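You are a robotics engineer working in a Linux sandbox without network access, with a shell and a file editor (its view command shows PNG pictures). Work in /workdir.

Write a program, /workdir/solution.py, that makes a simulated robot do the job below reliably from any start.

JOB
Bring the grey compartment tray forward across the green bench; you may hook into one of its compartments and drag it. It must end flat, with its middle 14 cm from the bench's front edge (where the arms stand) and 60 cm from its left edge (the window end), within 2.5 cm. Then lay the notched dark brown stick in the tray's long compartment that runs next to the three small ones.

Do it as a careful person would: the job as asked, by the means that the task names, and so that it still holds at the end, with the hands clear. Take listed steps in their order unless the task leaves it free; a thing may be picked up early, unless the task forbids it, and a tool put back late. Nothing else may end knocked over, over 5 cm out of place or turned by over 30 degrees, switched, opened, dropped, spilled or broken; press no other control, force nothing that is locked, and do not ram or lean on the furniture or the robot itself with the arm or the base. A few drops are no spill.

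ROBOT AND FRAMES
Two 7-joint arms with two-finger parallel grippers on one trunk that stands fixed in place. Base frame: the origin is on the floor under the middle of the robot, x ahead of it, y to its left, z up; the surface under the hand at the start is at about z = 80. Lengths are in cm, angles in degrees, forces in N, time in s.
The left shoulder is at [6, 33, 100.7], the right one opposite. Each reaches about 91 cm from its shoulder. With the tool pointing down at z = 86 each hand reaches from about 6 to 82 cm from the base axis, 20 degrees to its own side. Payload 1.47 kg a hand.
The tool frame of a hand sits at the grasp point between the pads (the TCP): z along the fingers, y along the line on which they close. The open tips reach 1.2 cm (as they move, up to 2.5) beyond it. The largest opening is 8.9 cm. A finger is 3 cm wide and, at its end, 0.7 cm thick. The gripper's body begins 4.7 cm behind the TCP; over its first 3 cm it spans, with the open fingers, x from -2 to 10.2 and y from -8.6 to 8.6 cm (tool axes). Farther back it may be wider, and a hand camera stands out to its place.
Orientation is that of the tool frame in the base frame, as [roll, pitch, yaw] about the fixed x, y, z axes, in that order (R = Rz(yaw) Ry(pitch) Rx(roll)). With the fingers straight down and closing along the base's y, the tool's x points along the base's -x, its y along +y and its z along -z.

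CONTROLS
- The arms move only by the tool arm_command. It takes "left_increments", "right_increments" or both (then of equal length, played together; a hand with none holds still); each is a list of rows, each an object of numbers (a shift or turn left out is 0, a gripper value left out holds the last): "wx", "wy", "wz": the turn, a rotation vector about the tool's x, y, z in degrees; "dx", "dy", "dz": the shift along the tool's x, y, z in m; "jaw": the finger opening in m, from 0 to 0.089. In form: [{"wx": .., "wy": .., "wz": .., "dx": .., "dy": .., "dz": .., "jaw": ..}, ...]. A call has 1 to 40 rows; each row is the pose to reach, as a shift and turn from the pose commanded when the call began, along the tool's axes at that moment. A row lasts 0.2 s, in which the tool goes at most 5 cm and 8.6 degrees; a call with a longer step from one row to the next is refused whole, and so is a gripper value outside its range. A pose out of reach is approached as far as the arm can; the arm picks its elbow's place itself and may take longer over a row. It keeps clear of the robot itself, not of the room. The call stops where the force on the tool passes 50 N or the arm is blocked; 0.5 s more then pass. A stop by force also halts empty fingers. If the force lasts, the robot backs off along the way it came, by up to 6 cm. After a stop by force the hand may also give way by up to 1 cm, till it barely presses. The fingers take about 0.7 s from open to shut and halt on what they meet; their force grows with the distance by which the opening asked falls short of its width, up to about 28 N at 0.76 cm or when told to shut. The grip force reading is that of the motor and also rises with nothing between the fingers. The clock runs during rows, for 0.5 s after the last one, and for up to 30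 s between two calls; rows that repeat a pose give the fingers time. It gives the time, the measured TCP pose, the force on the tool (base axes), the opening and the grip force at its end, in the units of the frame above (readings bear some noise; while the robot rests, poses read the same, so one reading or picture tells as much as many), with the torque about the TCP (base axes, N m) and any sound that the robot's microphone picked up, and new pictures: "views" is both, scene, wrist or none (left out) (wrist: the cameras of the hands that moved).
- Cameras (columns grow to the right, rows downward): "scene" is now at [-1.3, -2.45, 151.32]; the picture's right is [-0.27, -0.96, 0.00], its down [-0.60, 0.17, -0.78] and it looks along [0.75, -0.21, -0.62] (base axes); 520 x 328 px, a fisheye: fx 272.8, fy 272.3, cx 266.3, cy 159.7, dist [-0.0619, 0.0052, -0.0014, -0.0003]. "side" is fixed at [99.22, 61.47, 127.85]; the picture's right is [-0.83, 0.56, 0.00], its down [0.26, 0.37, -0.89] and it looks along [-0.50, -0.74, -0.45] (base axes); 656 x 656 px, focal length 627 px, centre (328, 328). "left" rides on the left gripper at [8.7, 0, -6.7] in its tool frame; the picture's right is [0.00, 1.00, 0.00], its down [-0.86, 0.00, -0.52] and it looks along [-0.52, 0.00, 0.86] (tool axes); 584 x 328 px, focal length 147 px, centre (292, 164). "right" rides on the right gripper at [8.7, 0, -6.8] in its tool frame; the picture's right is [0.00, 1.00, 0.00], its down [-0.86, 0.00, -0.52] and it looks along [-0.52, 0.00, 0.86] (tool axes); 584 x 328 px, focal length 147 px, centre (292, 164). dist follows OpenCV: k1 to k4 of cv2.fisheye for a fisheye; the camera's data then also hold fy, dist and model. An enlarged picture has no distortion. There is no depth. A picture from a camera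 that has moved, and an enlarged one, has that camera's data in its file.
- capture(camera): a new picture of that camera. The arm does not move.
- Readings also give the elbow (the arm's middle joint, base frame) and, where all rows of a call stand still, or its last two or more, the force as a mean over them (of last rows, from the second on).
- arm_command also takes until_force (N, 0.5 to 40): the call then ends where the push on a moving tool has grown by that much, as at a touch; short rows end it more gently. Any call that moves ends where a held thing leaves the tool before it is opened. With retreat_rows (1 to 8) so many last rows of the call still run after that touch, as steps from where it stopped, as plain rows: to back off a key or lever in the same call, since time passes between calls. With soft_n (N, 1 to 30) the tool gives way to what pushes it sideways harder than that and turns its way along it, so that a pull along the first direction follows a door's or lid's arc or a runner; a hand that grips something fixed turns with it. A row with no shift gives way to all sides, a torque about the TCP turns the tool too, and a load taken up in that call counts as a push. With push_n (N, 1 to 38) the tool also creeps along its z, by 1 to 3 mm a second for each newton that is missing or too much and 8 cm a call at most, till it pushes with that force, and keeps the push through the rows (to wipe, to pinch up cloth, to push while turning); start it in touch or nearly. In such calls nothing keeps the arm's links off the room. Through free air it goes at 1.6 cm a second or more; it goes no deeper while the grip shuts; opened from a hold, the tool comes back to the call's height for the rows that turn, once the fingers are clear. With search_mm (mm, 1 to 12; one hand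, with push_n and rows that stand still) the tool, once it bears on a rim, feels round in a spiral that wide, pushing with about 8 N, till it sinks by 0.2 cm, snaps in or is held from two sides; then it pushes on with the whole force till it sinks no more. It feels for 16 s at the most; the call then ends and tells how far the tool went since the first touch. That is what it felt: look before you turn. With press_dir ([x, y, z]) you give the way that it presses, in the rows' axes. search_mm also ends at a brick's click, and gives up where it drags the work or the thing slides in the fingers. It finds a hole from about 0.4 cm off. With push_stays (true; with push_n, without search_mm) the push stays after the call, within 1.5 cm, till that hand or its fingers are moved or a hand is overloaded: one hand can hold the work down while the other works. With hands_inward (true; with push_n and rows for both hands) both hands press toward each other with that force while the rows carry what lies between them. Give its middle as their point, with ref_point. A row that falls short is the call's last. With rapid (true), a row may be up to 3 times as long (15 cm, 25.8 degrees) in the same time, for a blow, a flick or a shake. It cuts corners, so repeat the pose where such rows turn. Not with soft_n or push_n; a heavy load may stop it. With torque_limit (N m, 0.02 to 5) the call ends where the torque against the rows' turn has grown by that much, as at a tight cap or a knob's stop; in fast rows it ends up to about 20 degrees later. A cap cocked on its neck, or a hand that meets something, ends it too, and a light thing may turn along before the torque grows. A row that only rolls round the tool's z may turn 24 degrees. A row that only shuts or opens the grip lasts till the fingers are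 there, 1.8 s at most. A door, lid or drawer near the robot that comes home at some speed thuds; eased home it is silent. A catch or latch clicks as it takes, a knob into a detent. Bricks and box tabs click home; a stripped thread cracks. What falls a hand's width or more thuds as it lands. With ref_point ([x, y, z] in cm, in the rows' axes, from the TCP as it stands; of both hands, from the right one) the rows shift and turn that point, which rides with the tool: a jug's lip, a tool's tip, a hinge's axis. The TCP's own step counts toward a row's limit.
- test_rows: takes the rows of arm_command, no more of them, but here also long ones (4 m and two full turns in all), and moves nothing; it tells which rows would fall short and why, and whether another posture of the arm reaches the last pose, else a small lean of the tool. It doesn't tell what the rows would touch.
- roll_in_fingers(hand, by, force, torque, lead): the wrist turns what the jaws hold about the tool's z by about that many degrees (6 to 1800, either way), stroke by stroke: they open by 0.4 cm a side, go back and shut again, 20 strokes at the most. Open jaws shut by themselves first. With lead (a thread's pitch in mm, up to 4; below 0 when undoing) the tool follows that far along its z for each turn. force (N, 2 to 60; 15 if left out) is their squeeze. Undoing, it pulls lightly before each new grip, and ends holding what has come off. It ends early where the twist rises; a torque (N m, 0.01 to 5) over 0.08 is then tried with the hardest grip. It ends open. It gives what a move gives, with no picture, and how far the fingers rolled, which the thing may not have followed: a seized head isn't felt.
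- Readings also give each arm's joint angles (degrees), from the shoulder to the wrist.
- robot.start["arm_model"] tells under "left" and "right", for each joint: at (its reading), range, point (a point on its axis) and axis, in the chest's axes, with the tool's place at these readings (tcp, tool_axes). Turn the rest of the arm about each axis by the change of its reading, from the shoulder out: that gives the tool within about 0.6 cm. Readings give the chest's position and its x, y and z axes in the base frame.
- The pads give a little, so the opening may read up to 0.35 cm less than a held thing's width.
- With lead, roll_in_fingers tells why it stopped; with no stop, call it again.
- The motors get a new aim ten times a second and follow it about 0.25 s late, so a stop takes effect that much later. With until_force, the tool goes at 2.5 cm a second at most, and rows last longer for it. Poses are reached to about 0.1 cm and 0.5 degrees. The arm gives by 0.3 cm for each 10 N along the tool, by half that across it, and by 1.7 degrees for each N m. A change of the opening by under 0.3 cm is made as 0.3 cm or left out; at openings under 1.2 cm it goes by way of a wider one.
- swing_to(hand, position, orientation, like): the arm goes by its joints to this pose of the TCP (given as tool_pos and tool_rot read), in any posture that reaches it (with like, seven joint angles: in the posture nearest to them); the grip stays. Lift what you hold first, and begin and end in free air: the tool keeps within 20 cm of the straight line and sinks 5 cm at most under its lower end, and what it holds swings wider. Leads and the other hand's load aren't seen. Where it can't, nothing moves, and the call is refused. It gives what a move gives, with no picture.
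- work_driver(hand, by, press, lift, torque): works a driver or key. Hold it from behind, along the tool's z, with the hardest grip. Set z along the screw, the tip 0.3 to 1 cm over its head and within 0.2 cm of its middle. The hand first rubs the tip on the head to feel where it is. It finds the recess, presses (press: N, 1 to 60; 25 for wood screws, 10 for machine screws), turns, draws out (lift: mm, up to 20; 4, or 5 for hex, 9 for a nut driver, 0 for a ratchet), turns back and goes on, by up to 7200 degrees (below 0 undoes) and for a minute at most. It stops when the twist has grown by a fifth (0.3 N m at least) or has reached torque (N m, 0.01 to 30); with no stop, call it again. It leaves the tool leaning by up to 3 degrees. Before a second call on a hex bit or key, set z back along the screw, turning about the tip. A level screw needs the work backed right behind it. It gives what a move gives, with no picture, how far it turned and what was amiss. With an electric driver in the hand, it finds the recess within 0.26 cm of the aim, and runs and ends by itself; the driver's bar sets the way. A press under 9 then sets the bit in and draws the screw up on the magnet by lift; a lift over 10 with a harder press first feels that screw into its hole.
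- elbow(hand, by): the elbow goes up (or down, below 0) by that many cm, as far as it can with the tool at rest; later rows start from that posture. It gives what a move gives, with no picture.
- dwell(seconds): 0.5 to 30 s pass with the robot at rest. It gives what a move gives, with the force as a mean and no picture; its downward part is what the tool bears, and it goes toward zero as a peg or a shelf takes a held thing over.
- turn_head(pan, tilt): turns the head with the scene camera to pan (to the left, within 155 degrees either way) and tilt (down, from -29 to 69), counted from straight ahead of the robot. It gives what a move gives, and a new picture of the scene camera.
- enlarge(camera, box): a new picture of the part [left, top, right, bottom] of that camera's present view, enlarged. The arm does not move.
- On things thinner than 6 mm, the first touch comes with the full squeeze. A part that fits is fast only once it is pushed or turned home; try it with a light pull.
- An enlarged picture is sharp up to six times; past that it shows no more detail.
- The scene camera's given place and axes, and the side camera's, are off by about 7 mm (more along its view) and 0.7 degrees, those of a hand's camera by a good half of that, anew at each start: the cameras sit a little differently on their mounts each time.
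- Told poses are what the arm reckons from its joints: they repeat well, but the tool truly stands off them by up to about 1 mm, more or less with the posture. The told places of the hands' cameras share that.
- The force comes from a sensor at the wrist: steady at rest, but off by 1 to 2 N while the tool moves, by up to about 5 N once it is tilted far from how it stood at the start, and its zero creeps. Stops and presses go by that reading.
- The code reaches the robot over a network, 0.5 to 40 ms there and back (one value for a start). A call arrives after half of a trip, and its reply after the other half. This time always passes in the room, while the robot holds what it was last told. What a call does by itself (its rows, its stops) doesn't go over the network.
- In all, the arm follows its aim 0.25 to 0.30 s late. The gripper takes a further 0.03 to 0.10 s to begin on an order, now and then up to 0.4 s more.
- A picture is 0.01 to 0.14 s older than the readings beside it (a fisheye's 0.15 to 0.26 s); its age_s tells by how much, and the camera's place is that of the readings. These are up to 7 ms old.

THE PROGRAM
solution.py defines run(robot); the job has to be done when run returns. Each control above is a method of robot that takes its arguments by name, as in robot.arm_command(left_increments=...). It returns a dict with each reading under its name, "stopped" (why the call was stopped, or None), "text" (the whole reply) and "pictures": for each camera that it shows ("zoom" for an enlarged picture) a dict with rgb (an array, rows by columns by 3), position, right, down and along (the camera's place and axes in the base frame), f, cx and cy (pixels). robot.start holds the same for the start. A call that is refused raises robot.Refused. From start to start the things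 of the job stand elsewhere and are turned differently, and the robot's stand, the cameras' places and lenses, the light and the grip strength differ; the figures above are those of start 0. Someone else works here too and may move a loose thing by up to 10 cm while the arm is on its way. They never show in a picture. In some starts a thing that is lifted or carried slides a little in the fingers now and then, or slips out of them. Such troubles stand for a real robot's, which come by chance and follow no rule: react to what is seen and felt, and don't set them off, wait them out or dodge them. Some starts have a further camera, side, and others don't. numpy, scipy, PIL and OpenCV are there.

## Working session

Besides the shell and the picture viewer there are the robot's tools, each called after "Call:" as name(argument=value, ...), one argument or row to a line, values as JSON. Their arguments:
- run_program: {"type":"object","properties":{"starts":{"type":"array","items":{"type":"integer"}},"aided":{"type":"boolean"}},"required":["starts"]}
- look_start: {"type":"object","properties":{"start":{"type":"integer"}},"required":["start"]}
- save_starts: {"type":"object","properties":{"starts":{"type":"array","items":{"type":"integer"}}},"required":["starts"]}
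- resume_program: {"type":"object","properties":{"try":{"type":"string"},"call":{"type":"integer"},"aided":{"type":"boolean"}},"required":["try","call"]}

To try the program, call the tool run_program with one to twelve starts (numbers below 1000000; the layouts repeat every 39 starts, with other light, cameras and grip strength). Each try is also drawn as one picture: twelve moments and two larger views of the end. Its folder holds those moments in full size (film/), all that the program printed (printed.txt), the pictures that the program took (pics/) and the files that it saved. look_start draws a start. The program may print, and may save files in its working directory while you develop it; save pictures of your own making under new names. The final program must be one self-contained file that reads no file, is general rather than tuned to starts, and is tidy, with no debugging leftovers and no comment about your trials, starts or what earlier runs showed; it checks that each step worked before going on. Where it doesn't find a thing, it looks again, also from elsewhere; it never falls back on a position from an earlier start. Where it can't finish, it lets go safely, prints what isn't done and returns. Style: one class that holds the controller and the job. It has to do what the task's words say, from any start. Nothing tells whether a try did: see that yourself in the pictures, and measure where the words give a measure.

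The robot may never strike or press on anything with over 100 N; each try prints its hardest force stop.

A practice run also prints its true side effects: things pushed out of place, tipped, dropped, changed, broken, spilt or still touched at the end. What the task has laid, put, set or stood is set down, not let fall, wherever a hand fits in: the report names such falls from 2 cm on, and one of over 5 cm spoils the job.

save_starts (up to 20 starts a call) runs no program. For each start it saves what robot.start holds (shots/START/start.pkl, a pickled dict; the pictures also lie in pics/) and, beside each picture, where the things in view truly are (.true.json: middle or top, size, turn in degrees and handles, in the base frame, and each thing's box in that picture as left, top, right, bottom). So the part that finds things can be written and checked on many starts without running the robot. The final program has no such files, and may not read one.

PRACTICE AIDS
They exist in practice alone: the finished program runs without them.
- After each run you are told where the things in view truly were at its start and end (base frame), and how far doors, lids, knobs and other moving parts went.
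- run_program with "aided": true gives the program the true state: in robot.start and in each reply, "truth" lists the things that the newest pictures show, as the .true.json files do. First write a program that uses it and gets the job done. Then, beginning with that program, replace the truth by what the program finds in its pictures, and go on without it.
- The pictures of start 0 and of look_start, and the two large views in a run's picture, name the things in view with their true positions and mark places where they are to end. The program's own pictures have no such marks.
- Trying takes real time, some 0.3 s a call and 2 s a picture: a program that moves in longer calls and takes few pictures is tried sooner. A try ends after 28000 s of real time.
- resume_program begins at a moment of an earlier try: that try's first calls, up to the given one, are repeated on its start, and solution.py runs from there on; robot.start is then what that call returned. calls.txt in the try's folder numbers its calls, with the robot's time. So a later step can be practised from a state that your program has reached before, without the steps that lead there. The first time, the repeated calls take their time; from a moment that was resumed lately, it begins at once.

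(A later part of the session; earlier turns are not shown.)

```bash
cd /workdir; cat solution.py | sed -n 1,520p
```

```text
"""Drag the grey compartment tray to its place on the bench, then lay the notched stick in it.

Lengths are in cm and angles in degrees, in the robot's base frame.

A hand's pose is [x, y, z, heading, lean]: heading is the direction in which its camera stands from
the fingers, and lean tips the fingers that way, which lifts the camera.
The tray's pose is [x, y, yaw]; its own x runs from the small compartments to the long ones.
The stick's pose is [x, y, z, heading, pitch], of the middle of its body.
"""
import itertools
from types import SimpleNamespace

import cv2
import numpy as np
from scipy.ndimage import map_coordinates
from scipy.optimize import least_squares
from scipy.spatial.transform import Rotation

# The job.
GOAL_FROM_FRONT = 14.0
GOAL_FROM_LEFT = 60.0
GOAL_SLACK = 1.5
ROUNDS = 16

# The robot.
SIDE = {"left": 1, "right": -1}
SHOULDER = np.array([6.0, 33.0, 100.7])
TCP_TO_WRIST, WRIST_OFFSET, ARM_SPAN = 24.7, 7.6, 62.5
TIP = 2.5                                   # how far nearly shut fingers reach beyond the TCP
FINGER_HALF_WIDTH, TIP_THICKNESS, FINGER_THICKNESS, TIP_LENGTH = 1.5, 0.7, 1.35, 1.1
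WIDE_OPEN = 8.9
TOUCH_N = 4.0

# The things.
BENCH_Z = 80.0
TRAY_HALF = np.array([10.0, 13.0])
RIM_Z, DIVIDER_Z, FLOOR_Z = BENCH_Z + 3.4, BENCH_Z + 3.0, BENCH_Z + 0.4
FOOT_INSET = 0.9
DIVIDERS = np.array([[[-1.45, -12.0], [-1.45, 12.0]], [[4.25, -12.0], [4.25, 12.0]],
                     [[-9.2, -4.1], [-1.45, -4.1]], [[-9.2, 4.1], [-1.45, 4.1]]])
SLOT_X, SLOT_HALF = 1.4, np.array([2.7, 12.3])      # the long compartment next to the small ones
PINCH = np.array([-5.5, 4.1])                       # where a hand takes a short divider
STICK_HALF = np.array([4.2, 1.0, 0.5])

GRIP_HEIGHT = TIP + 0.2                     # of the TCP over the underside of a held stick
CARRY_Z = BENCH_Z + 4.5 + GRIP_HEIGHT
PINCH_Z = FLOOR_Z + 1.0 + TIP
GATE_Y = TRAY_HALF[1] + STICK_HALF[0] + 1.0         # where a carried stick lines up beyond the tray's end

# Poses of the left hand; the right one mirrors them.
CALIBRATION_POSES = ([52, 30, 98, -160, 0], [52, 36, 97, -90, 0], [46, 45, 102, 0, 0])
SPARE_CALIBRATION_POSES = ([46, 30, 95, -45, 10], [48, 28, 95, -130, 0], [42, 52, 100, 0, 10])
SURVEY_POSES = ([56, 17, 110, 0, 24], [46, 14, 108, 0, 15], [62, 26, 108, 0, 32], [54, 34, 108, -40, 25])
PARK_POSE = [46, 45, 104, 0, 0]


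def direction(angle):
    return np.array([np.cos(np.radians(angle)), np.sin(np.radians(angle))])


def turned(points, angle):
    c, s = direction(angle)
    return np.asarray(points, float) @ np.array([[c, s], [-s, c]])


def wrapped(angle, middle, period=360):
    return (angle - middle + period / 2) % period - period / 2 + middle


def at_height(points, z):
    points = np.asarray(points, float)
    return np.concatenate([points, np.full(points.shape[:-1] + (1,), z)], -1)


def grid(low, high, step):
    xs, ys = (np.arange(a, b + step / 2, step) for a, b in zip(low, high))
    return np.stack(np.meshgrid(xs, ys, indexing="ij"), -1)


def corners(half):
    return np.array(list(itertools.product(*[(-h, h) for h in half])))


def box_distance(points, half):
    """Signed distance of plane points from a rectangle about the origin."""
    excess = np.abs(points) - half
    return np.linalg.norm(np.maximum(excess, 0), axis=-1) + np.minimum(excess.max(-1), 0)


def hull_distance(points, vertices):
    """Signed distance of plane points from the convex hull of some vertices."""
    hull = vertices[cv2.convexHull(vertices.astype(np.float32), returnPoints=False).ravel()]
    edges = np.roll(hull, -1, 0) - hull
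    normals = edges[:, ::-1] * [1, -1] / (np.linalg.norm(edges, axis=1, keepdims=True) + 1e-9)
    return (points @ normals.T - (hull * normals).sum(1)).max(-1)


def tool_axes(heading, lean):
    return Rotation.from_euler("ZXY", [heading, 180, lean], degrees=True).as_matrix()


def mirrored(pose, hand):
    return np.array(pose, float) * [1, SIDE[hand], 1, SIDE[hand], 1]


def raised(pose, by):
    """The pose drawn back along the fingers."""
    return np.r_[pose[:3] - by * tool_axes(*pose[3:])[:, 2], pose[3:]]


def reach_margin(hand, pose):
    """How much farther the arm could comfortably stretch at this pose."""
    along = tool_axes(*pose[3:])[:, 2]
    wrist = pose[:3] - TCP_TO_WRIST * along - SHOULDER * [1, SIDE[hand], 1]
    axial = wrist @ along
    return ARM_SPAN - np.hypot(np.linalg.norm(wrist - axial * along) - WRIST_OFFSET, axial)


def from_tray(tray, points):
    return turned(points, tray[2]) + tray[:2]


def to_tray(tray, points):
    return turned(np.asarray(points)[..., :2] - tray[:2], -tray[2])


def tray_corners(tray):
    return np.vstack([at_height(from_tray(tray, corners(TRAY_HALF)), RIM_Z),
                      at_height(from_tray(tray, corners(TRAY_HALF - FOOT_INSET)), BENCH_Z)])


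def tray_crests(tray):
    """Points along the tops of the tray's walls and dividers."""
    rim = [np.linspace(ring[a], ring[b], 80) for ring in (corners(TRAY_HALF), corners(TRAY_HALF - 0.7))
           for a, b in ((0, 1), (1, 3), (3, 2), (2, 0))]
    dividers = [np.linspace(a, b, 80) for a, b in DIVIDERS]
    return np.vstack([at_height(from_tray(tray, np.vstack(rim)), RIM_Z),
                      at_height(from_tray(tray, np.vstack(dividers)), DIVIDER_Z)])


def from_stick(stick, points):
    return np.asarray(points, float) @ tool_axes(*stick[3:]).T + stick[:3]


def stick_axis(stick, half=STICK_HALF[0]):
    return from_stick(stick, np.outer(np.linspace(-half, half, 15), [1, 0, 0]))


def mount_camera(view, mount):
    """Place the view's camera: as told, then shifted and turned by the mount's error."""
    view.position = view.told_position + view.told_axes @ mount[:3]
    view.axes = view.told_axes @ Rotation.from_rotvec(mount[3:], degrees=True).as_matrix()


def project(view, points):
    local = (np.asarray(points, float) - view.position) @ view.axes
    return view.centre + view.focal * local[..., :2] / np.maximum(local[..., 2:], 0.05)


def cast(view, pixels, z):
    """Where the rays through these pixels meet the level z."""
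    rays = at_height((pixels - view.centre) / view.focal, 1.0) @ view.axes.T
    return (view.position + rays * (z - view.position[2]) / rays[..., 2:])[..., :2]


def sample(view, image, points):
    """The image's values where these points appear, 0 outside the picture."""
    pixels = (project(view, points) - 0.5).astype(np.float32)
    values = cv2.remap(image.astype(np.float32), pixels.reshape(len(pixels), -1, 2), None, cv2.INTER_LINEAR)
    return values.reshape(pixels.shape[:-1])


def covered(view, points):
    """Mask of the pixels within the convex hull of these points."""
    mask = np.zeros(view.shape, np.uint8)
    pixels = np.round(project(view, points) - 0.5).astype(np.int32)
    return cv2.fillConvexPoly(mask, cv2.convexHull(pixels), 1) > 0


def best_rectangle(wanted, unwanted, cells, turn, half, ring):
    """Score and [x, y, angle] of the rectangle with most of one map inside it and least of another round it."""
    def mean_under(image, mask):
        return cv2.filter2D(image.astype(np.float32), -1, mask / mask.sum(), borderType=cv2.BORDER_REPLICATE)

    step = cells[1, 0, 0] - cells[0, 0, 0]
    radius = step * np.ceil((np.linalg.norm(half) + ring[1]) / step)
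    offsets = grid([-radius] * 2, [radius] * 2, step)
    best = (-np.inf, None)
    for angle in np.arange(-90, 90, turn):
        distance = box_distance(turned(offsets, -angle), half)
        score = mean_under(wanted, distance < 0) - mean_under(unwanted, (distance > ring[0]) & (distance < ring[1]))
        peak = np.unravel_index(score.argmax(), score.shape)
        if score[peak] > best[0]:
            best = (score[peak], np.r_[cells[peak], angle])
    return best


class TrayAndStick:
    """The controller and the job. A step that goes wrong raises RuntimeError; the job then looks anew."""

    def __init__(self, robot):
        self.robot = robot
        self.troubles = (RuntimeError, ValueError, robot.Refused)
        self.readings = dict(robot.start)
        self.mount = {hand: np.zeros(6) for hand in SIDE}
        self.corner = self.inward = None                # the bench's front left corner and its edges' normals
        self.goal = None
        self.tray = self.stick = None
        self.clutter = np.zeros((0, 2))
        self.holder = None                              # the hand that has the stick
        self.overhang = 0.0                             # from its TCP to the stick's middle

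    # ------------------------------------------------------------------ moving

    def frame(self, hand):
        axes = Rotation.from_euler("xyz", self.readings[hand + "_tool_rot"], degrees=True).as_matrix()
        return np.array(self.readings[hand + "_tool_pos"], float), axes

    def pose(self, hand):
        position, axes = self.frame(hand)
        heading = wrapped(np.degrees(np.arctan2(axes[0, 1], -axes[1, 1])), -50 * SIDE[hand])
        return np.r_[position, heading, np.degrees(np.arcsin(axes[2, 0]))]

    def gap(self, hand):
        return self.readings[hand + "_finger_gap"]

    def command(self, rows, jaw=None, **options):
        if jaw is not None:
            rows = {hand: [dict(row, jaw=jaw / 100) for row in rows[hand]] for hand in rows}
        reply = self.robot.arm_command(**{hand + "_increments": rows[hand] for hand in rows}, **options)
        self.readings.update(reply)
        if self.holder and jaw is None and self.gap(self.holder) < 0.5:
            self.holder = None
            raise RuntimeError("the stick slipped out of the fingers")
        return reply["stopped"]

    def rows(self, hand, poses):
        position, axes = self.frame(hand)
        rows = []
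        for pose in poses:
            shift = axes.T @ (pose[:3] - position) / 100
            turn = Rotation.from_matrix(axes.T @ tool_axes(*pose[3:])).as_rotvec(degrees=True)
            rows.append(dict(zip(("dx", "dy", "dz", "wx", "wy", "wz"), map(float, np.r_[shift, turn]))))
        return rows

    def move(self, targets, step=4.0, jaw=None, slack=1.0):
        """Take the hands in straight lines to their poses, at most `step` cm a row."""
        starts = {hand: self.pose(hand) for hand in targets}
        ways = {hand: targets[hand] - starts[hand] for hand in targets}
        count = max(max(np.linalg.norm(way[:3]) / step, np.linalg.norm(way[3:]) / 7.5) for way in ways.values())
        legs = int(count // 22) + 1
        pace = np.r_[0.5, np.ones(int(count / legs)), 0.5, 0.0]
        for leg in range(legs):
            shares = (leg + np.cumsum(pace) / pace.sum()) / legs
            stopped = self.command({hand: self.rows(hand, starts[hand] + np.outer(shares, ways[hand]))
                                    for hand in targets}, jaw)
            if stopped:
                raise RuntimeError(stopped)
        for hand, target in targets.items():
            if np.linalg.norm((self.pose(hand) - target)[:3]) > slack:
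                raise RuntimeError(f"the {hand} hand fell short of its pose")

    def feel_to(self, hand, target):
        """Move slowly until the hand touches something; return how far short of the target it ended."""
        start = self.pose(hand)
        count = min(int(np.linalg.norm((target - start)[:3]) / 0.3) + 1, 40)
        self.command({hand: self.rows(hand, np.linspace(start, target, count + 1)[1:])}, until_force=TOUCH_N)
        return np.linalg.norm((self.pose(hand) - target)[:3])

    def set_jaw(self, hand, opening):
        self.command({hand: [{}, {}]}, jaw=opening)

    def rise(self, hand, by):
        self.move({hand: self.pose(hand) + [0, 0, by, 0, 0]}, step=2.0, slack=3.0)

    def approach(self, hand, pose, slack=1.0):
        """Bring one hand to a pose in free air while the other makes room."""
        other = next(name for name in SIDE if name != hand)
        self.move({hand: pose, other: mirrored(PARK_POSE, other)}, slack=slack)

    def look_with_both(self, pose):
        self.move({hand: mirrored(pose, hand) for hand in SIDE}, jaw=WIDE_OPEN, slack=8.0)
        return [self.look(hand) for hand in SIDE]

    # ------------------------------------------------------------------ seeing

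    def look(self, hand):
        """A picture of a hand's camera with its colour measures and the part that the gripper leaves free."""
        reply = self.robot.capture(camera=hand)
        self.readings.update(reply)
        picture = reply["pictures"][hand]
        view = SimpleNamespace(
            hand=hand, shape=picture["rgb"].shape[:2], grey=picture["rgb"].mean(2),
            focal=picture["f"], centre=np.array([picture["cx"], picture["cy"]]),
            told_position=np.array(picture["position"], float),
            told_axes=np.array([picture["right"], picture["down"], picture["along"]], float).T)
        mount_camera(view, self.mount[hand])
        view.seen = ~self.gripper_mask(view, 0.3 if self.mount[hand].any() else 0.9)
        red, green, blue = cv2.split(cv2.GaussianBlur(picture["rgb"].astype(np.float32), (0, 0), 0.7))
        greenness = (green - np.maximum(red, blue)) / (green + 12)
        greenish = view.seen & (greenness > 0.1)
        if not greenish.any():
            raise RuntimeError(f"the {hand} camera shows no green bench")
        view.greenness = greenness / np.median(greenness[greenish])
        view.felt = view.seen & (view.greenness > 0.4)
        view.redness = (red - green) / (red + green + 20)
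        view.lightness = green / np.median(green[greenish])
        return view

    def gripper_mask(self, view, margin):
        position, axes = self.frame(view.hand)
        inner = self.gap(view.hand) / 2
        tip = TIP - 5 + np.sqrt(25 - (inner - 1.1) ** 2)
        knuckle = (1.5, inner, inner + 1.8, tip - 4.6)
        pieces = (((1.5, inner, inner + 1.2, tip + margin), knuckle),      # each level: |x|, y from, y to, z
                  (knuckle, (2.0, 1.0, 6.0 + 0.6 * inner, -6.0)),
                  ((2.2, 0.0, 5.5, -5.0), (3.7, 0.0, 6.5, -9.0)))
        mask = np.zeros(view.shape, bool)
        for side, levels in itertools.product((1, -1), pieces):
            points = [(sign * (x + margin), side * y, z) for x, low, high, z in levels
                      for sign in (1, -1) for y in (low - margin, high + margin)]
            mask |= covered(view, np.array(points) @ axes.T + position)
        return mask

    def calibrate(self, views):
        """Find how a camera sits on its mount: the felt's grain must lie alike in all its views."""
        step, half, mount = 0.15, 18, np.zeros(6)
        middle = np.mean([view.told_position[:2] for view in views], 0)
        cells = at_height(grid(middle - 27, middle + 27, step), BENCH_Z)
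        for search in (14, 4):
            maps = []
            for view in views:
                mount_camera(view, mount)
                grain = np.log(sample(view, view.grey, cells) + 10)
                grain = cv2.GaussianBlur(grain, (0, 0), 0.8) - cv2.GaussianBlur(grain, (0, 0), 4)
                maps.append((view, grain, sample(view, view.felt, cells) > 0.99))
            pairs = []
            for (one, grain, felt), (other, other_grain, other_felt) in itertools.combinations(maps, 2):
                matches = self.match_grain(grain, other_grain, felt & other_felt, half, search)
                if len(matches):
                    points = at_height(cells[0, 0, :2] + step * matches, BENCH_Z)
                    pairs.append((one, project(one, points[:, 0]), other, project(other, points[:, 1])))

            def misfit(trial):
                for view in views:
                    mount_camera(view, trial)
                gaps = [cast(one, here, BENCH_Z) - cast(other, there, BENCH_Z) for one, here, other, there in pairs]
                return np.concatenate([gap.ravel() for gap in gaps] + [0.1 * trial])

            fit = least_squares(misfit, least_squares(misfit, mount, loss="soft_l1", f_scale=0.1).x,
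                                loss="cauchy", f_scale=0.08)
            mount = fit.x
        trusted = len(pairs) >= 3 and np.count_nonzero(np.abs(fit.fun) < 0.08) > 80
        self.mount[views[0].hand] = mount * trusted
        for view in views:
            mount_camera(view, mount * trusted)
        return trusted

    @staticmethod
    def match_grain(one, other, usable, half, search):
        """Pairs of cells at which two maps show the same patch."""
        def patch(image, cell, size):
            return image[cell[0] - size:cell[0] + size + 1, cell[1] - size:cell[1] + size + 1]

        matches = []
        for cell in itertools.product(range(half + search, len(one) - half - search, 24), repeat=2):
            if not patch(usable, cell, half + 3).all():
                continue
            score = cv2.matchTemplate(patch(other, cell, half + search), patch(one, cell, half),
                                      cv2.TM_CCOEFF_NORMED)
            peak = np.array(np.unravel_index(score.argmax(), score.shape))
            if score.max() > 0.3 and np.abs(peak - search).max() < search:
                top = patch(score, peak, 1)
                fine = [0.5 * (a - c) / (a + c - 2 * b - 1e-9) for a, b, c in (top[:, 1], top[1])]
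                matches.append([cell, cell + peak - search + fine])
        return np.array(matches)

    @staticmethod
    def edge_points(views, inward):
        """Points of the straight end of the felt whose inward normal is near the angle `inward`."""
        cells = turned(grid([-60, -60], [30, 60], 0.2), inward) + [50, 45]
        points = []
        for view in views:
            felt = sample(view, view.greenness * view.seen, at_height(cells, BENCH_Z)) > 0.45
            felt = cv2.morphologyEx(felt.astype(np.uint8), cv2.MORPH_OPEN, np.ones((15, 15))) > 0
            seen = sample(view, view.seen, at_height(cells, BENCH_Z)) > 0.99
            first, lines = felt.argmax(0), np.arange(felt.shape[1])
            ends = (first > 6) & seen[first - 6, lines]
            ends &= np.linalg.norm(cells[first, lines] - view.position[:2], axis=1) < 45
            points.append((cells[first, lines] + cells[first - 1, lines])[ends] / 2)
        points = np.vstack(points)
        near = np.zeros(len(points), bool)
        for angle in inward + np.arange(-25, 25, 0.5):
            depth = points @ direction(angle)
            ordered = np.sort(depth)
            counts = np.searchsorted(ordered, ordered + 0.8) - np.arange(len(ordered))
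            if len(counts) and counts.max() > near.sum():
                near = np.abs(depth - ordered[counts.argmax()] - 0.4) <= 0.4
        return points[near]

    def fit_corner(self, views):
        """Fit the bench's front and left edges, square to each other, and place the goal by them."""
        front, left = self.edge_points(views, 0), self.edge_points(views, -90)
        if min(len(front), len(left)) < 80:
            return False
        spread = np.vstack([front - front.mean(0), turned(left - left.mean(0), 90)])
        inward = np.linalg.svd(spread, full_matrices=False)[2][1]
        inward *= np.sign(inward[0])
        if np.std(spread @ inward) > 0.4:
            return False
        self.inward = np.array([inward, turned(inward, -90)])
        self.corner = np.linalg.solve(self.inward, (self.inward * [front.mean(0), left.mean(0)]).sum(1))
        self.goal = self.corner + np.array([GOAL_FROM_FRONT, GOAL_FROM_LEFT]) @ self.inward
        return True

    def inside_bench(self, points):
        """Distance from the nearer of the front and the left edge."""
        return ((points - self.corner) @ self.inward.T).min(-1)

    def work_area(self, step):
        return grid(self.goal - [GOAL_FROM_FRONT + 2, 75], self.goal + [58, 45], step)

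    def find_tray(self, views):
        """Search the whole bench for the tray; its pose, or None."""
        cells = self.work_area(0.5)
        points = at_height(cells, RIM_Z)
        felt, seen = np.zeros((2,) + cells.shape[:2], bool)
        for view in views:
            felt |= sample(view, view.felt, points) > 0.5
            behind = cast(view, project(view, points), BENCH_Z)
            seen |= (sample(view, view.seen, points) > 0.5) & (self.inside_bench(behind) > 0)
        evidence = np.where(felt, -1.0, seen)
        guess = best_rectangle(evidence, 0.8 * evidence, cells, 6, TRAY_HALF, (0.0, 2.5))[1]
        tray = self.fit_tray(views, guess, axes_needed=2)
        if tray is None:
            return None
        return max((tray, tray + [0, 0, 180]), key=lambda pose: self.divider_contrast(views, pose))

    @staticmethod
    def divider_contrast(views, tray):
        """How clearly the pictures show lines where this pose puts the dividers."""
        total = 0.0
        for view, (start, end) in itertools.product(views, DIVIDERS):
            across = turned(end - start, 90) / np.linalg.norm(end - start)
            band = np.linspace(start, end, 16)[2:-2, None] + np.linspace(-0.5, 0.5, 11)[:, None] * across
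            points = at_height(from_tray(tray, band), DIVIDER_Z)
            seen = (sample(view, view.seen, points) > 0.99).all(1)
            if seen.sum() > 5:
                shade = np.log(sample(view, view.grey, points)[seen] + 10)
                total += np.abs(np.median(np.diff(shade), 0)).sum()
        return total

    def tray_outline(self, view, tray, search):
        """For each side of the tray in view: where felt begins beyond it, and how many places could be tested."""
        eye, height = to_tray(tray, view.position), view.position[2] - RIM_Z
        offsets = np.arange(-search, search, 0.04)
        for axis, sign in itertools.product((0, 1), (1, -1)):
            normal, along = sign * np.eye(2)[axis], np.eye(2)[1 - axis]
            slant = (TRAY_HALF[axis] - eye @ normal) / height
            shows_foot = -slant * (RIM_Z - BENCH_Z) > FOOT_INSET
            inset, z = (FOOT_INSET, BENCH_Z + 0.2) if shows_foot else (0.0, RIM_Z)
            span = TRAY_HALF[1 - axis] - 2.2 - inset
            line = np.outer(np.arange(-span, span, 0.6), along) + normal * (TRAY_HALF[axis] - inset)
            rays = at_height(from_tray(tray, line[:, None] + offsets[:, None] * normal), z)
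            behind = cast(view, project(view, rays[:, len(offsets) // 2]), BENCH_Z)
            usable = (sample(view, view.seen, rays) > 0.99).all(1) & (self.inside_bench(behind) > 0.7)
            first = (sample(view, view.greenness, rays) > 0.4).argmax(1)
            found = usable & (first > 0)
            if usable.sum() > 5:
                yield SimpleNamespace(axis=axis, normal=normal, offset=TRAY_HALF[axis] - inset,
                                      swell=np.array([slant, height / view.focal]), tested=usable.sum(),
                                      weight=0.4 if shows_foot else 1.0, points=rays[found, first[found]])

    def fit_tray(self, views, guess, axes_needed=1):
        """Fit the tray's outline near a guess; its pose, or None if it doesn't stand flat there.

        From close by only the sides across one axis may show; the guess then stands for the other axis.
        Two more unknowns swell the outline: an error in the camera's height, and the blur in pixels.
        """
        tray, prior = guess, np.r_[guess, 0.0, 0.7]
        for search in (2.5, 1.2, 1.0):
            sides = [side for view in views for side in self.tray_outline(view, tray, search)]

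            def misfit(trial):
                gaps = [side.weight * (to_tray(trial, side.points) @ side.normal - side.offset - trial[3:] @ side.swell)
                        for side in sides]
                return np.concatenate(gaps + [(trial - prior) * [0.02, 0.02, 0.02, 0.6, 0.25]])

            fit = least_squares(misfit, least_squares(misfit, np.r_[tray, prior[3:]], loss="soft_l1", f_scale=0.3).x,
                                loss="soft_l1", f_scale=0.1)
            tray = fit.x[:3]
        axes = np.array([side.axis for side in sides for _ in side.points], int)
        close = np.bincount(axes[np.abs(fit.fun[:-len(prior)]) < 0.3], minlength=2)
        if (close >= 10).sum() < axes_needed or close.sum() < 0.55 * sum(side.tested for side in sides):
            return None
        inner = at_height(from_tray(tray, grid(1.5 - TRAY_HALF, TRAY_HALF - 1.5, 1.0)), RIM_Z)
        if np.abs(fit.fun[-2:]).max() > 0.6 or any(sample(view, view.felt, inner).mean() > 0.02 for view in views):
            return None
        return tray

    def centre_on_slot(self, view):
        """Shift the tray's pose until the two long dividers lie on their bright top edges in a close view."""
        shifts = np.arange(-0.5, 0.51, 0.02)
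        along = to_tray(self.tray, view.position)[1] + np.arange(-5, 5, 0.2)
        ridge = 0.0
        for x, (flank, weight) in itertools.product(DIVIDERS[:2, 0, 0], ((-0.3, -1), (0.0, 2), (0.3, -1))):
            band = np.stack(np.meshgrid(x + flank + shifts, along[np.abs(along) < SLOT_HALF[1] - 0.7]), -1)
            points = at_height(from_tray(self.tray, band), DIVIDER_Z)
            seen = (sample(view, view.seen, points) > 0.99).all(1)
            if seen.sum() < 10:
                return
            ridge += weight * np.log(sample(view, view.grey, points)[seen] + 10).mean(0)
        self.tray = np.r_[from_tray(self.tray, [shifts[ridge.argmax()], 0]), self.tray[2]]

    def refresh_tray(self, view):
        """Take the tray's pose from this view, where it is or wherever it has got to."""
        tray = self.fit_tray([view], self.tray)
        if tray is None:
            tray = self.find_tray([view])
        if tray is None:
```

```bash
cd /workdir; cat solution.py | sed -n 520,970p
```

```text
        if tray is None:
            raise RuntimeError("the tray is not where it was")
        self.tray = tray

    def stick_masks(self, view):
        """Pixels of the stick's brown, and the wider set that is neither felt nor tray."""
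        on_tray = covered(view, tray_corners(self.tray)) & view.seen
        neutral = np.median(view.redness[on_tray]) if on_tray.sum() > 300 else 0.0
        brown = view.seen & ~view.felt & (view.redness > neutral + 0.055) & (view.redness < 0.38)
        near_tray = cv2.dilate(on_tray.astype(np.uint8), np.ones((9, 9))) > 0
        return brown, np.where(near_tray, brown, view.seen & ~view.felt)

    def stick_outline(self, view, cells):
        """Search these cells for a dark brown bar that lies by itself; a rough pose and its outline, or None."""
        brown, solid = self.stick_masks(view)
        points = at_height(cells, BENCH_Z + 0.8)
        on_bench = self.inside_bench(cells) > 0.8
        likeness = np.select([brown & (view.lightness < 1.0), solid & (view.redness < 0.38), ~view.seen],
                             [1.0, 0.4, 0.2])
        crowding = 2.0 * sample(view, solid, points) + 0.8 * (1 - sample(view, np.ones(view.shape), points))
        score, (x, y, heading) = best_rectangle(sample(view, likeness, points) * on_bench, crowding * on_bench,
                                                cells, 10, STICK_HALF[:2] - 0.15, (0.9, 2.2))
        if score < 0.5:
            return None
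        guess = np.array([x, y, BENCH_Z + STICK_HALF[2], heading, 0.0])
        blob = solid & covered(view, from_stick(guess, corners(STICK_HALF + [2.2, 1.0, 0.5])))
        blob[blob] = self.inside_bench(cast(view, np.argwhere(blob)[:, ::-1] + 0.5, BENCH_Z)) > 0.3
        blob = cv2.morphologyEx(blob.astype(np.uint8), cv2.MORPH_CLOSE, np.ones((3, 3)))
        contour = max(cv2.findContours(blob, cv2.RETR_EXTERNAL, cv2.CHAIN_APPROX_NONE)[0], key=len)[:, 0]
        open_view = cv2.erode(view.seen.astype(np.uint8), np.ones((5, 5)), borderValue=0)
        contour = contour[open_view[contour[:, 1], contour[:, 0]] > 0]
        if len(contour) < 20:
            return None
        return SimpleNamespace(view=view, score=score, guess=guess, pixels=contour + 0.5)

    @staticmethod
    def fit_stick(outlines, guess, firmness):
        """Fit the stick's box to its outlines, with its height and pitch held this firmly; or None."""
        def misfit(trial):
            box = from_stick(trial, corners(STICK_HALF))
            gaps = []
            for outline in outlines:
                view = outline.view
                pixel = (trial[:3] - view.position) @ view.axes[:, 2] / view.focal
                gaps.append(pixel * (hull_distance(outline.pixels, project(view, box)) + 0.5))
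            return np.concatenate(gaps + [(trial - guess) * [0.01, 0.01, firmness, 0.001, 0.1 * firmness]])

        scale = [1, 1, 1, 10, 10]
        fit = least_squares(misfit, least_squares(misfit, guess, x_scale=scale).x, x_scale=scale,
                            loss="soft_l1", f_scale=0.2)
        return fit.x if np.median(np.abs(fit.fun)) < 0.45 else None

    def find_stick(self, views, cells, least_score=0.0):
        """The stick's pose, or None. It lies flat unless it crosses the tray; then two views tell its pitch."""
        outlines = sorted(filter(None, (self.stick_outline(view, cells) for view in views)),
                          key=lambda outline: -outline.score)
        if not outlines or outlines[0].score < least_score:
            return None
        guess = outlines[0].guess
        outlines = [outline for outline in outlines if np.linalg.norm((outline.guess - guess)[:2]) < 6]
        guess[2] = (FLOOR_Z if self.in_tray(guess) else BENCH_Z) + STICK_HALF[2]
        stick = self.fit_stick(outlines, guess, 100.0)
        if len(outlines) > 1 and self.near_tray(guess) and (stick is None or self.crosses_tray(stick)):
            propped = self.fit_stick(outlines, guess, 0.1)
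            if propped is not None and (propped[2] > guess[2] + 0.6 or abs(propped[4]) > 10):
                return propped
        return None if stick is None else np.r_[stick[:2], guess[2], stick[3], 0.0]

    def find_clutter(self, views):
        """Points of the bench that are taken by anything but the tray and the stick."""
        cells = self.work_area(0.5)
        points = at_height(cells, BENCH_Z)
        felt, seen = np.zeros((2,) + cells.shape[:2], bool)
        for view in views:
            known = covered(view, tray_corners(self.tray))
            if self.stick is not None:
                known |= covered(view, from_stick(self.stick, corners(STICK_HALF + 0.7)))
            known = cv2.dilate(known.astype(np.uint8), np.ones((7, 7))) > 0
            felt |= sample(view, view.felt, points) > 0.8
            seen |= sample(view, view.seen & ~known, points) > 0.99
        taken = (seen & ~felt & (self.inside_bench(cells) > 1.5)).astype(np.uint8)
        _, labels, stats, _ = cv2.connectedComponentsWithStats(taken)
        rim = taken > cv2.erode(taken, np.ones((3, 3)))
        return cells[rim & (stats[labels, cv2.CC_STAT_AREA] >= 4)]

    # ------------------------------------------------------------------ judging and planning

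    def tray_placed(self):
        return self.tray is not None and np.linalg.norm(self.tray[:2] - self.goal) < GOAL_SLACK

    def in_tray(self, stick):
        return box_distance(to_tray(self.tray, stick), TRAY_HALF) < 0

    def near_tray(self, stick):
        return box_distance(to_tray(self.tray, stick), TRAY_HALF) < STICK_HALF[0] + 2.5

    def crosses_tray(self, stick):
        gaps = tray_crests(self.tray)[:, None, :2] - stick_axis(stick, STICK_HALF[0] - 0.5)[:, :2]
        return np.linalg.norm(gaps, axis=-1).min() < 0.5

    def stick_laid(self):
        """Whether the stick lies flat on the floor of its compartment."""
        if self.tray is None or self.stick is None or self.stick[2] > FLOOR_Z + STICK_HALF[2] or self.stick[4]:
            return False
        return box_distance(to_tray(self.tray, stick_axis(self.stick)) - [SLOT_X, 0], SLOT_HALF).max() < 0

    def plan_route(self, target):
        """A way point and the target: a short way for the tray's middle that keeps it off other things."""
        start = self.tray[:2]
        things = [(point, 1.0) for point in self.clutter if np.linalg.norm(point - (start + target) / 2) < 55]
        if self.stick is not None and not self.in_tray(self.stick):
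            things += [(point, 0.0) for point in self.stick_footprint()]
        cells = grid(np.minimum(start, target) - [0, 10], np.maximum(start, target) + [1, 10], 1.0)
        room = np.full(cells.shape[:2], 3.5)
        for point, berth in things:
            room = np.minimum(room, box_distance(turned(point - cells, -self.tray[2]), TRAY_HALF) - berth)
        vias = np.vstack([(start + target) / 2, cells[::2, ::2].reshape(-1, 2)])
        shares = np.linspace(0, 1, 25)[:, None, None]
        ways = np.concatenate([start + shares * (vias - start), vias + shares * (target - vias)])
        squeeze = 3.5 - map_coordinates(room, np.moveaxis(ways[1:] - cells[0, 0], -1, 0), order=1, mode="nearest")
        cost = (np.linalg.norm(np.diff(ways, axis=0), axis=-1) * (1 + squeeze ** 2)).sum(0)
        return [vias[cost.argmin()], target]

    def stick_footprint(self):
        side = turned([0, STICK_HALF[1]], self.stick[3])
        return np.vstack([stick_axis(self.stick)[:, :2] + sign * side for sign in (1, -1)])

    def tray_distance(self, points, route):
        """Distance of each point from the tray at every stage of a route."""
        stops = [self.tray[:2]] + route
        stages = np.vstack([np.linspace(a, b, 25) for a, b in zip(stops, stops[1:])])
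        return box_distance(turned(points - stages[:, None], -self.tray[2]), TRAY_HALF)

    def stick_in_way(self, route):
        """Whether the tray would hit the stick on this route, or end too close to it for the fingers."""
        if self.stick is None or self.in_tray(self.stick):
            return False
        distance = self.tray_distance(self.stick_footprint(), route).min(1)
        if distance.min() < min(1.0, distance[0] - 0.2):
            return True
        moved = np.r_[route[-1], self.tray[2]]
        return self.plan_grasp(self.stick_hand(), tray_crests(moved)).room < 0.8

    def plan_pinch(self, route):
        """The hand and its pose on a short divider, leaning just enough to reach the whole route."""
        heading = wrapped(self.tray[2], 0, 180)
        shifts = np.array([self.tray[:2]] + route) - self.tray[:2]
        for lean in range(20, 45, 4):
            options = []
            for hand, side in itertools.product(SIDE, (1, -1)):
                pose = np.r_[from_tray(self.tray, PINCH * [1, side]), PINCH_Z, heading, lean]
                margin = min(reach_margin(hand, pose + np.r_[shift, 6, 0, 0]) for shift in shifts)
                options.append((margin, hand, pose))
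            margin, hand, pose = max(options, key=lambda option: option[0])
            if margin > 0:
                break
        return hand, pose

    def stick_hand(self):
        """The hand that best reaches both the stick and its compartment."""
        places = [np.r_[place[:2], CARRY_Z, 0, 0] for place in (self.stick, self.goal + [SLOT_X, 0])]
        return max(SIDE, key=lambda hand: min(reach_margin(hand, places[0]), reach_margin(hand, places[1]) + 4))

    def grip_angles(self, hand):
        """Heading and lean that set the hand square to the stick, within the wrist's range."""
        heading, pitch = self.stick[3:]
        if pitch < 0:
            heading, pitch = heading + 180, -pitch
        heading = wrapped(heading, -50 * SIDE[hand])
        if pitch > 10 and abs(heading) < 165:
            return heading, min(pitch, 40)
        easy = wrapped(heading, -70 * SIDE[hand], 180)
        return easy, pitch if abs(easy - heading) < 90 else -min(pitch, 15)

    def plan_grasp(self, hand, crests):
        """The grasp nearest the stick's middle that leaves the fingers most room."""
        angles = self.grip_angles(hand)
        axes = tool_axes(*angles)
        middle = self.stick[:3] - (GRIP_HEIGHT - STICK_HALF[2]) * axes[:, 2]
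        things = (np.vstack([crests, at_height(self.clutter, BENCH_Z + 2.5)]) - middle) @ axes
        things = things[(things[:, 2] < TIP) & (np.linalg.norm(things[:, :2], axis=1) < 9)]
        thickness = np.where(things[:, 2] > TIP - TIP_LENGTH, TIP_THICKNESS, FINGER_THICKNESS)
        grasps = []
        for opening, along, across in itertools.product((4.5, 3.6, 2.8), np.arange(-4, 4.1, 0.5),
                                                        np.arange(-0.9, 1.0, 0.15)):
            play = opening / 2 - STICK_HALF[1] - abs(across)
            half = np.c_[np.full(len(things), FINGER_HALF_WIDTH), opening / 2 + thickness]
            room = box_distance(things[:, :2] - [along, across], half).min(initial=5.0)
            if play > 0.2:
                grasps.append(SimpleNamespace(pose=np.r_[middle + axes @ [along, across, 0], angles],
                                              opening=opening, along=along, room=room,
                                              merit=min(room, play) + 0.1 * min(room, 1.0) - 0.12 * abs(along)))
        return max(grasps, key=lambda grasp: grasp.merit)

    def free_spot(self, hand):
        """A pose over the nearest clear piece of bench, off the tray's way."""
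        pose = self.pose(hand)
        spots = self.work_area(2.0).reshape(-1, 2)
        spots = spots[np.argsort(np.linalg.norm(spots - pose[:2], axis=1))]
        clear = (self.tray_distance(spots, [self.goal]).min(0) > 9) & (self.inside_bench(spots) > 8)
        for spot in spots[clear]:
            place = np.r_[spot, CARRY_Z, wrapped(pose[3], -70 * SIDE[hand], 180), 0]
            if reach_margin(hand, place) > 2 and np.linalg.norm(self.clutter - spot, axis=1).min(initial=99) > 9:
                return place
        raise RuntimeError("there is no clear place for the stick")

    # ------------------------------------------------------------------ the steps

    def measure_bench(self):
        """Calibrate the hand cameras, find the bench's front and left edges and from them the goal."""
        views = []
        for poses in (CALIBRATION_POSES, SPARE_CALIBRATION_POSES):
            for pose in poses:
                views += self.look_with_both(pose)
            calibrated = [self.calibrate([view for view in views if view.hand == hand]) for hand in SIDE]
            if all(calibrated) and self.fit_corner(views):
                return
        if not self.fit_corner(views):
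            raise RuntimeError("the bench's edges could not be measured")

    def survey(self):
        """With both hands high and clear, find the tray, the stick and the clutter.

        A doubtful likeness of the stick is taken only when no viewpoint shows a better one.
        """
        views = []
        for pose in SURVEY_POSES:
            views += self.look_with_both(pose)
            self.tray, self.stick = self.find_tray(views), None
            if self.tray is not None:
                self.stick = self.find_stick(views, self.work_area(0.33), 0.0 if pose is SURVEY_POSES[-1] else 0.7)
                self.clutter = self.find_clutter(views)
            if self.stick is not None:
                return
        if self.tray is None or self.tray_placed():
            raise RuntimeError("the tray is not in sight" if self.tray is None else "the stick is not in sight")

    def take_divider(self, target):
        """Reach into the tray's small compartments and take the divider between two; return the hand."""
        for _ in range(4):
            hand, pose = self.plan_pinch(self.plan_route(target))
            hover = pose + [0, 0, 7, 0, 0]
            if np.linalg.norm((self.pose(hand) - hover)[:3]) > 1.5:
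                self.approach(hand, hover, slack=4.0)
            self.set_jaw(hand, 3.5)
            expected = self.tray
            self.refresh_tray(self.look(hand))
            if np.linalg.norm(self.tray[:2] - expected[:2]) > 1.0:
                continue
            pose[:2] = from_tray(self.tray, to_tray(expected, pose))
            pose[3] = wrapped(self.tray[2], pose[3], 180)
            self.move({hand: pose + [0, 0, 3.6, 0, 0]})
            if self.feel_to(hand, pose) < 0.6:
                self.set_jaw(hand, 0.0)
                tray = self.fit_tray([self.look(hand)], self.tray)
                if tray is not None and 0.1 < self.gap(hand) < 1.0:
                    x, y = to_tray(tray, self.pose(hand))
                    if abs(x - PINCH[0]) < 2.0 and abs(abs(y) - PINCH[1]) < 0.8:
                        self.tray = tray
                        return hand
                self.set_jaw(hand, self.gap(hand) + 1.5)
            self.rise(hand, 7.0)
            self.refresh_tray(self.look(hand))
        raise RuntimeError("the fingers did not get into the tray")

    def drag_tray(self, target):
        """Slide the tray over the bench until its middle is at the target."""
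        hand = self.take_divider(target)
        route = self.plan_route(target)
        if target is self.goal and self.stick_in_way(route):
            raise RuntimeError("the stick lies in the tray's way")
        for stop in route + [target]:
            shift = stop - self.tray[:2]
            if np.linalg.norm(shift) > 0.3:
                pose = self.pose(hand)
                self.move({hand: np.r_[pose[:2] + shift, PINCH_Z + 0.1, pose[3:]]}, step=2.0)
                tray = self.fit_tray([self.look(hand)], np.r_[stop, self.tray[2]])
                if tray is None or self.gap(hand) < 0.1:
                    raise RuntimeError("the tray did not follow the hand")
                self.tray = tray
        self.set_jaw(hand, 2.0)
        self.rise(hand, 8.0)

    def inspect_stick(self, hand):
        """Look at the stick from close above; from a second place too if it isn't plain or the tray may prop it."""
        heading, middle = self.grip_angles(hand)[0], self.stick[:2]
        views = []
        for back, lean in ((2.0, 0), (8.0, 20)):
            self.approach(hand, np.r_[middle - back * direction(heading), BENCH_Z + 13, heading, lean], slack=6.0)
            views.append(self.look(hand))
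            self.stick = self.find_stick(views, grid(middle - 17, middle + 17, 0.25))
            if self.stick is not None and not self.near_tray(self.stick):
                return
        if self.stick is None:
            raise RuntimeError("the stick is not where it was")
        tray = self.fit_tray(views, self.tray)
        if tray is not None:
            self.tray = tray

    def pick_stick(self):
        """Grip the stick and lift it; return False if there is no call to, or no room yet."""
        hand = self.stick_hand()
        for _ in range(5):
            expected = self.stick
            self.inspect_stick(hand)
            if self.stick_laid():
                return False
            if np.linalg.norm((self.stick - expected)[:2]) > 2.5:
                continue
            grasp = self.plan_grasp(hand, tray_crests(self.tray))
            if grasp.room < 0.15 and self.near_tray(self.stick) and not self.in_tray(self.stick):
                self.make_room()
                return False
            if grasp.room < -0.15 and self.in_tray(self.stick):
                raise RuntimeError("the stick lies where the fingers don't fit")
            self.move({hand: raised(grasp.pose, 5.0 if self.near_tray(self.stick) else 3.0)}, jaw=grasp.opening)
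            if self.feel_to(hand, grasp.pose) < 0.4 and self.stick_between_fingers(hand):
                self.set_jaw(hand, 0.0)
                if 0.7 < self.gap(hand) < 2.7:
                    self.holder, self.overhang = hand, -grasp.along
                    self.lift_stick()
                    return True
                self.set_jaw(hand, grasp.opening)
            self.move({hand: raised(self.pose(hand), 7.0)}, step=2.0, jaw=grasp.opening, slack=3.0)
            self.set_jaw(hand, WIDE_OPEN)
        raise RuntimeError("the fingers did not get hold of the stick")

    def stick_between_fingers(self, hand):
        view = self.look(hand)
        axis = stick_axis(self.stick, 3.2)
        seen = sample(view, view.seen, axis) > 0.5
        return (sample(view, self.stick_masks(view)[1], axis)[seen] < 0.5).sum() <= 2

    def lift_stick(self):
        """Raise the held stick until it clears the tray's rim, and level it."""
        pose = self.pose(self.holder)
        pose[2] = max(CARRY_Z + 0.08 * abs(pose[4]), pose[2] + 1.0)
        self.move({self.holder: pose}, step=2.0)
        if abs(pose[4]) > 3:
            self.move({self.holder: np.r_[pose[:4], 0]})

    def make_room(self):
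        """Draw the tray away from a stick that lies too close to it for the fingers."""
        away = from_tray(self.tray, np.clip(to_tray(self.tray, self.stick), -TRAY_HALF, TRAY_HALF)) - self.stick[:2]
        target = self.tray[:2] + 6.0 * away / np.linalg.norm(away)
        target += self.inward[0] * max(0.0, TRAY_HALF[0] - self.inside_bench(target))
        self.move({hand: mirrored(SURVEY_POSES[0], hand) for hand in SIDE}, slack=8.0)
        self.drag_tray(target)

    def set_down(self, pose, floor, leeway):
        """Lower the stick from the pose and let go once it rests; return False if it stops too high."""
        hand = self.holder
        short = self.feel_to(hand, np.r_[pose[:2], floor + GRIP_HEIGHT - 0.6, pose[3:]])
        if short > 0.6 + leeway:
            self.move({hand: pose}, step=2.0)
            return False
        self.holder = None
        self.set_jaw(hand, max(self.gap(hand) + 0.45, 2.2))
        self.move({hand: np.r_[self.pose(hand)[:2], CARRY_Z + 2, pose[3:]]}, step=1.5, slack=3.0)
        return True

    def lay_aside(self):
        """Lay the held stick on a clear piece of bench."""
        pose = self.free_spot(self.holder)
        self.move({self.holder: pose}, step=3.0)
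        if not self.set_down(pose, BENCH_Z, 2.0):
            raise RuntimeError("the stick did not reach the bench")

    def carry_pose(self, x, y):
        """The pose that holds the stick along the long compartments, its middle over the tray's [x, y]."""
        heading = wrapped(self.tray[2] + 90, -90 * SIDE[self.holder], 180)
        return np.r_[from_tray(self.tray, [x, y]) - self.overhang * direction(heading), CARRY_Z, heading, 0]

    def lay_in_tray(self):
        """Carry the stick in over its compartment's nearer end, check the fit from above and lay it down."""
        hand = self.holder
        x, y = to_tray(self.tray, self.pose(hand))
        end = np.copysign(1, y)
        if not self.in_tray(self.pose(hand)):
            if abs(x) > TRAY_HALF[0] and abs(y) < GATE_Y:
                self.move({hand: self.carry_pose(x, end * GATE_Y)}, step=3.0, slack=4.0)
            self.move({hand: self.carry_pose(SLOT_X, end * GATE_Y)}, step=3.0, slack=4.0)
        for y in end * np.array([3.0, 1.0, 5.0]):
            self.move({hand: self.carry_pose(SLOT_X, y)}, step=3.0)
            view = self.look(hand)
            tray = self.fit_tray([view], self.tray)
            if tray is None:
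                continue
            if np.linalg.norm(tray[:2] - self.tray[:2]) > 1.5:
                raise RuntimeError("the tray has left its place")
            self.tray = tray
            self.centre_on_slot(view)
            pose = self.carry_pose(SLOT_X, y)
            self.move({hand: pose})
            if self.set_down(pose, FLOOR_Z, 0.85):
                return
        raise RuntimeError("the stick could not be laid in its compartment")

    def let_go(self):
        """Leave both hands empty and above everything on the bench."""
        if self.holder:
            try:
                self.lay_aside()
            except self.troubles:
                if self.holder:
                    self.set_down(self.pose(self.holder), BENCH_Z, np.inf)
        for hand in SIDE:
            height = self.pose(hand)[2]
            if height < CARRY_Z + 2:
                if self.gap(hand) < 1.0:
                    self.set_jaw(hand, 2.0)
                self.rise(hand, CARRY_Z + 4 - height)

    def next_step(self):
        """Look, and do what the job needs next; return True if it needs nothing."""
        if self.goal is None:
            self.measure_bench()
        self.survey()
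        if not self.tray_placed():
            if not self.stick_in_way(self.plan_route(self.goal)):
                self.drag_tray(self.goal)
            elif self.pick_stick():
                self.lay_aside()
        elif self.stick_laid():
            return True
        elif self.pick_stick():
            self.lay_in_tray()
        return False

    def run(self):
        for _ in range(ROUNDS):
            try:
                if self.next_step():
                    miss = np.linalg.norm(self.tray[:2] - self.goal)
                    print(f"Done: the tray stands {miss:.1f} cm from its place and the stick lies in it.")
                    return
            except self.troubles as trouble:
                print(f"Looking again: {trouble}.")
                try:
                    self.let_go()
                except self.troubles as further:
                    print(f"The hands did not get clear: {further}.")
        if not self.tray_placed():
            print("Not done: the tray was not seen at its place.")
        if not self.stick_laid():
            print("Not done: the stick was not seen lying in the long compartment.")


def run(robot):
    TrayAndStick(robot).run()
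```

View /workdir/runs/017_start35/film.png

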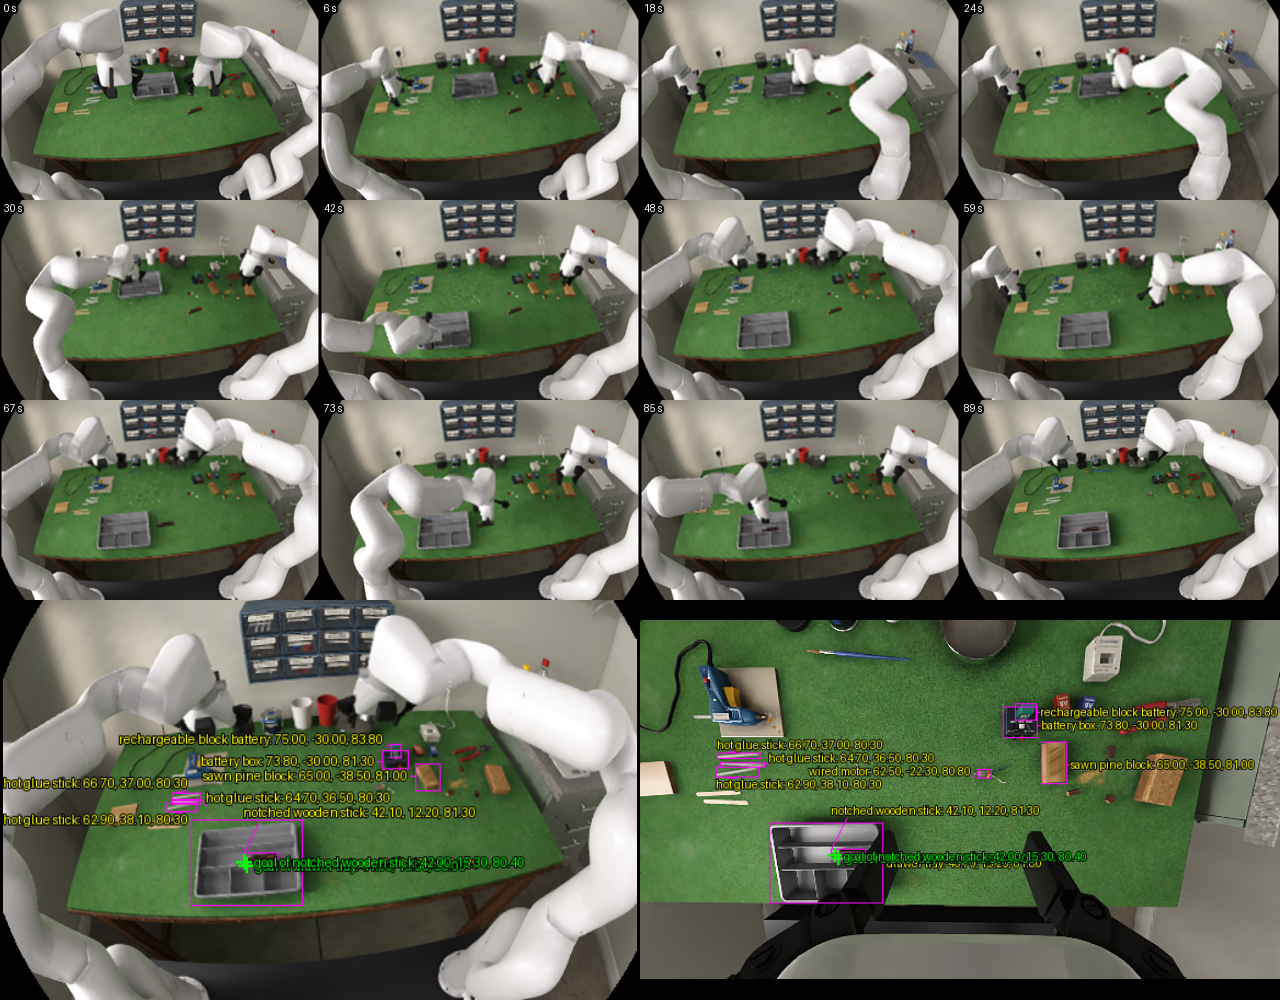

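```bash
cd /workdir; for d in runs/016_* runs/017_*; do cmp -s $d/solution.py solution.py && echo -n "same " || echo -n "DIFF($d) "; done; echo
```

```text
same same same same same same same same same same same same same same same same same same same 
```

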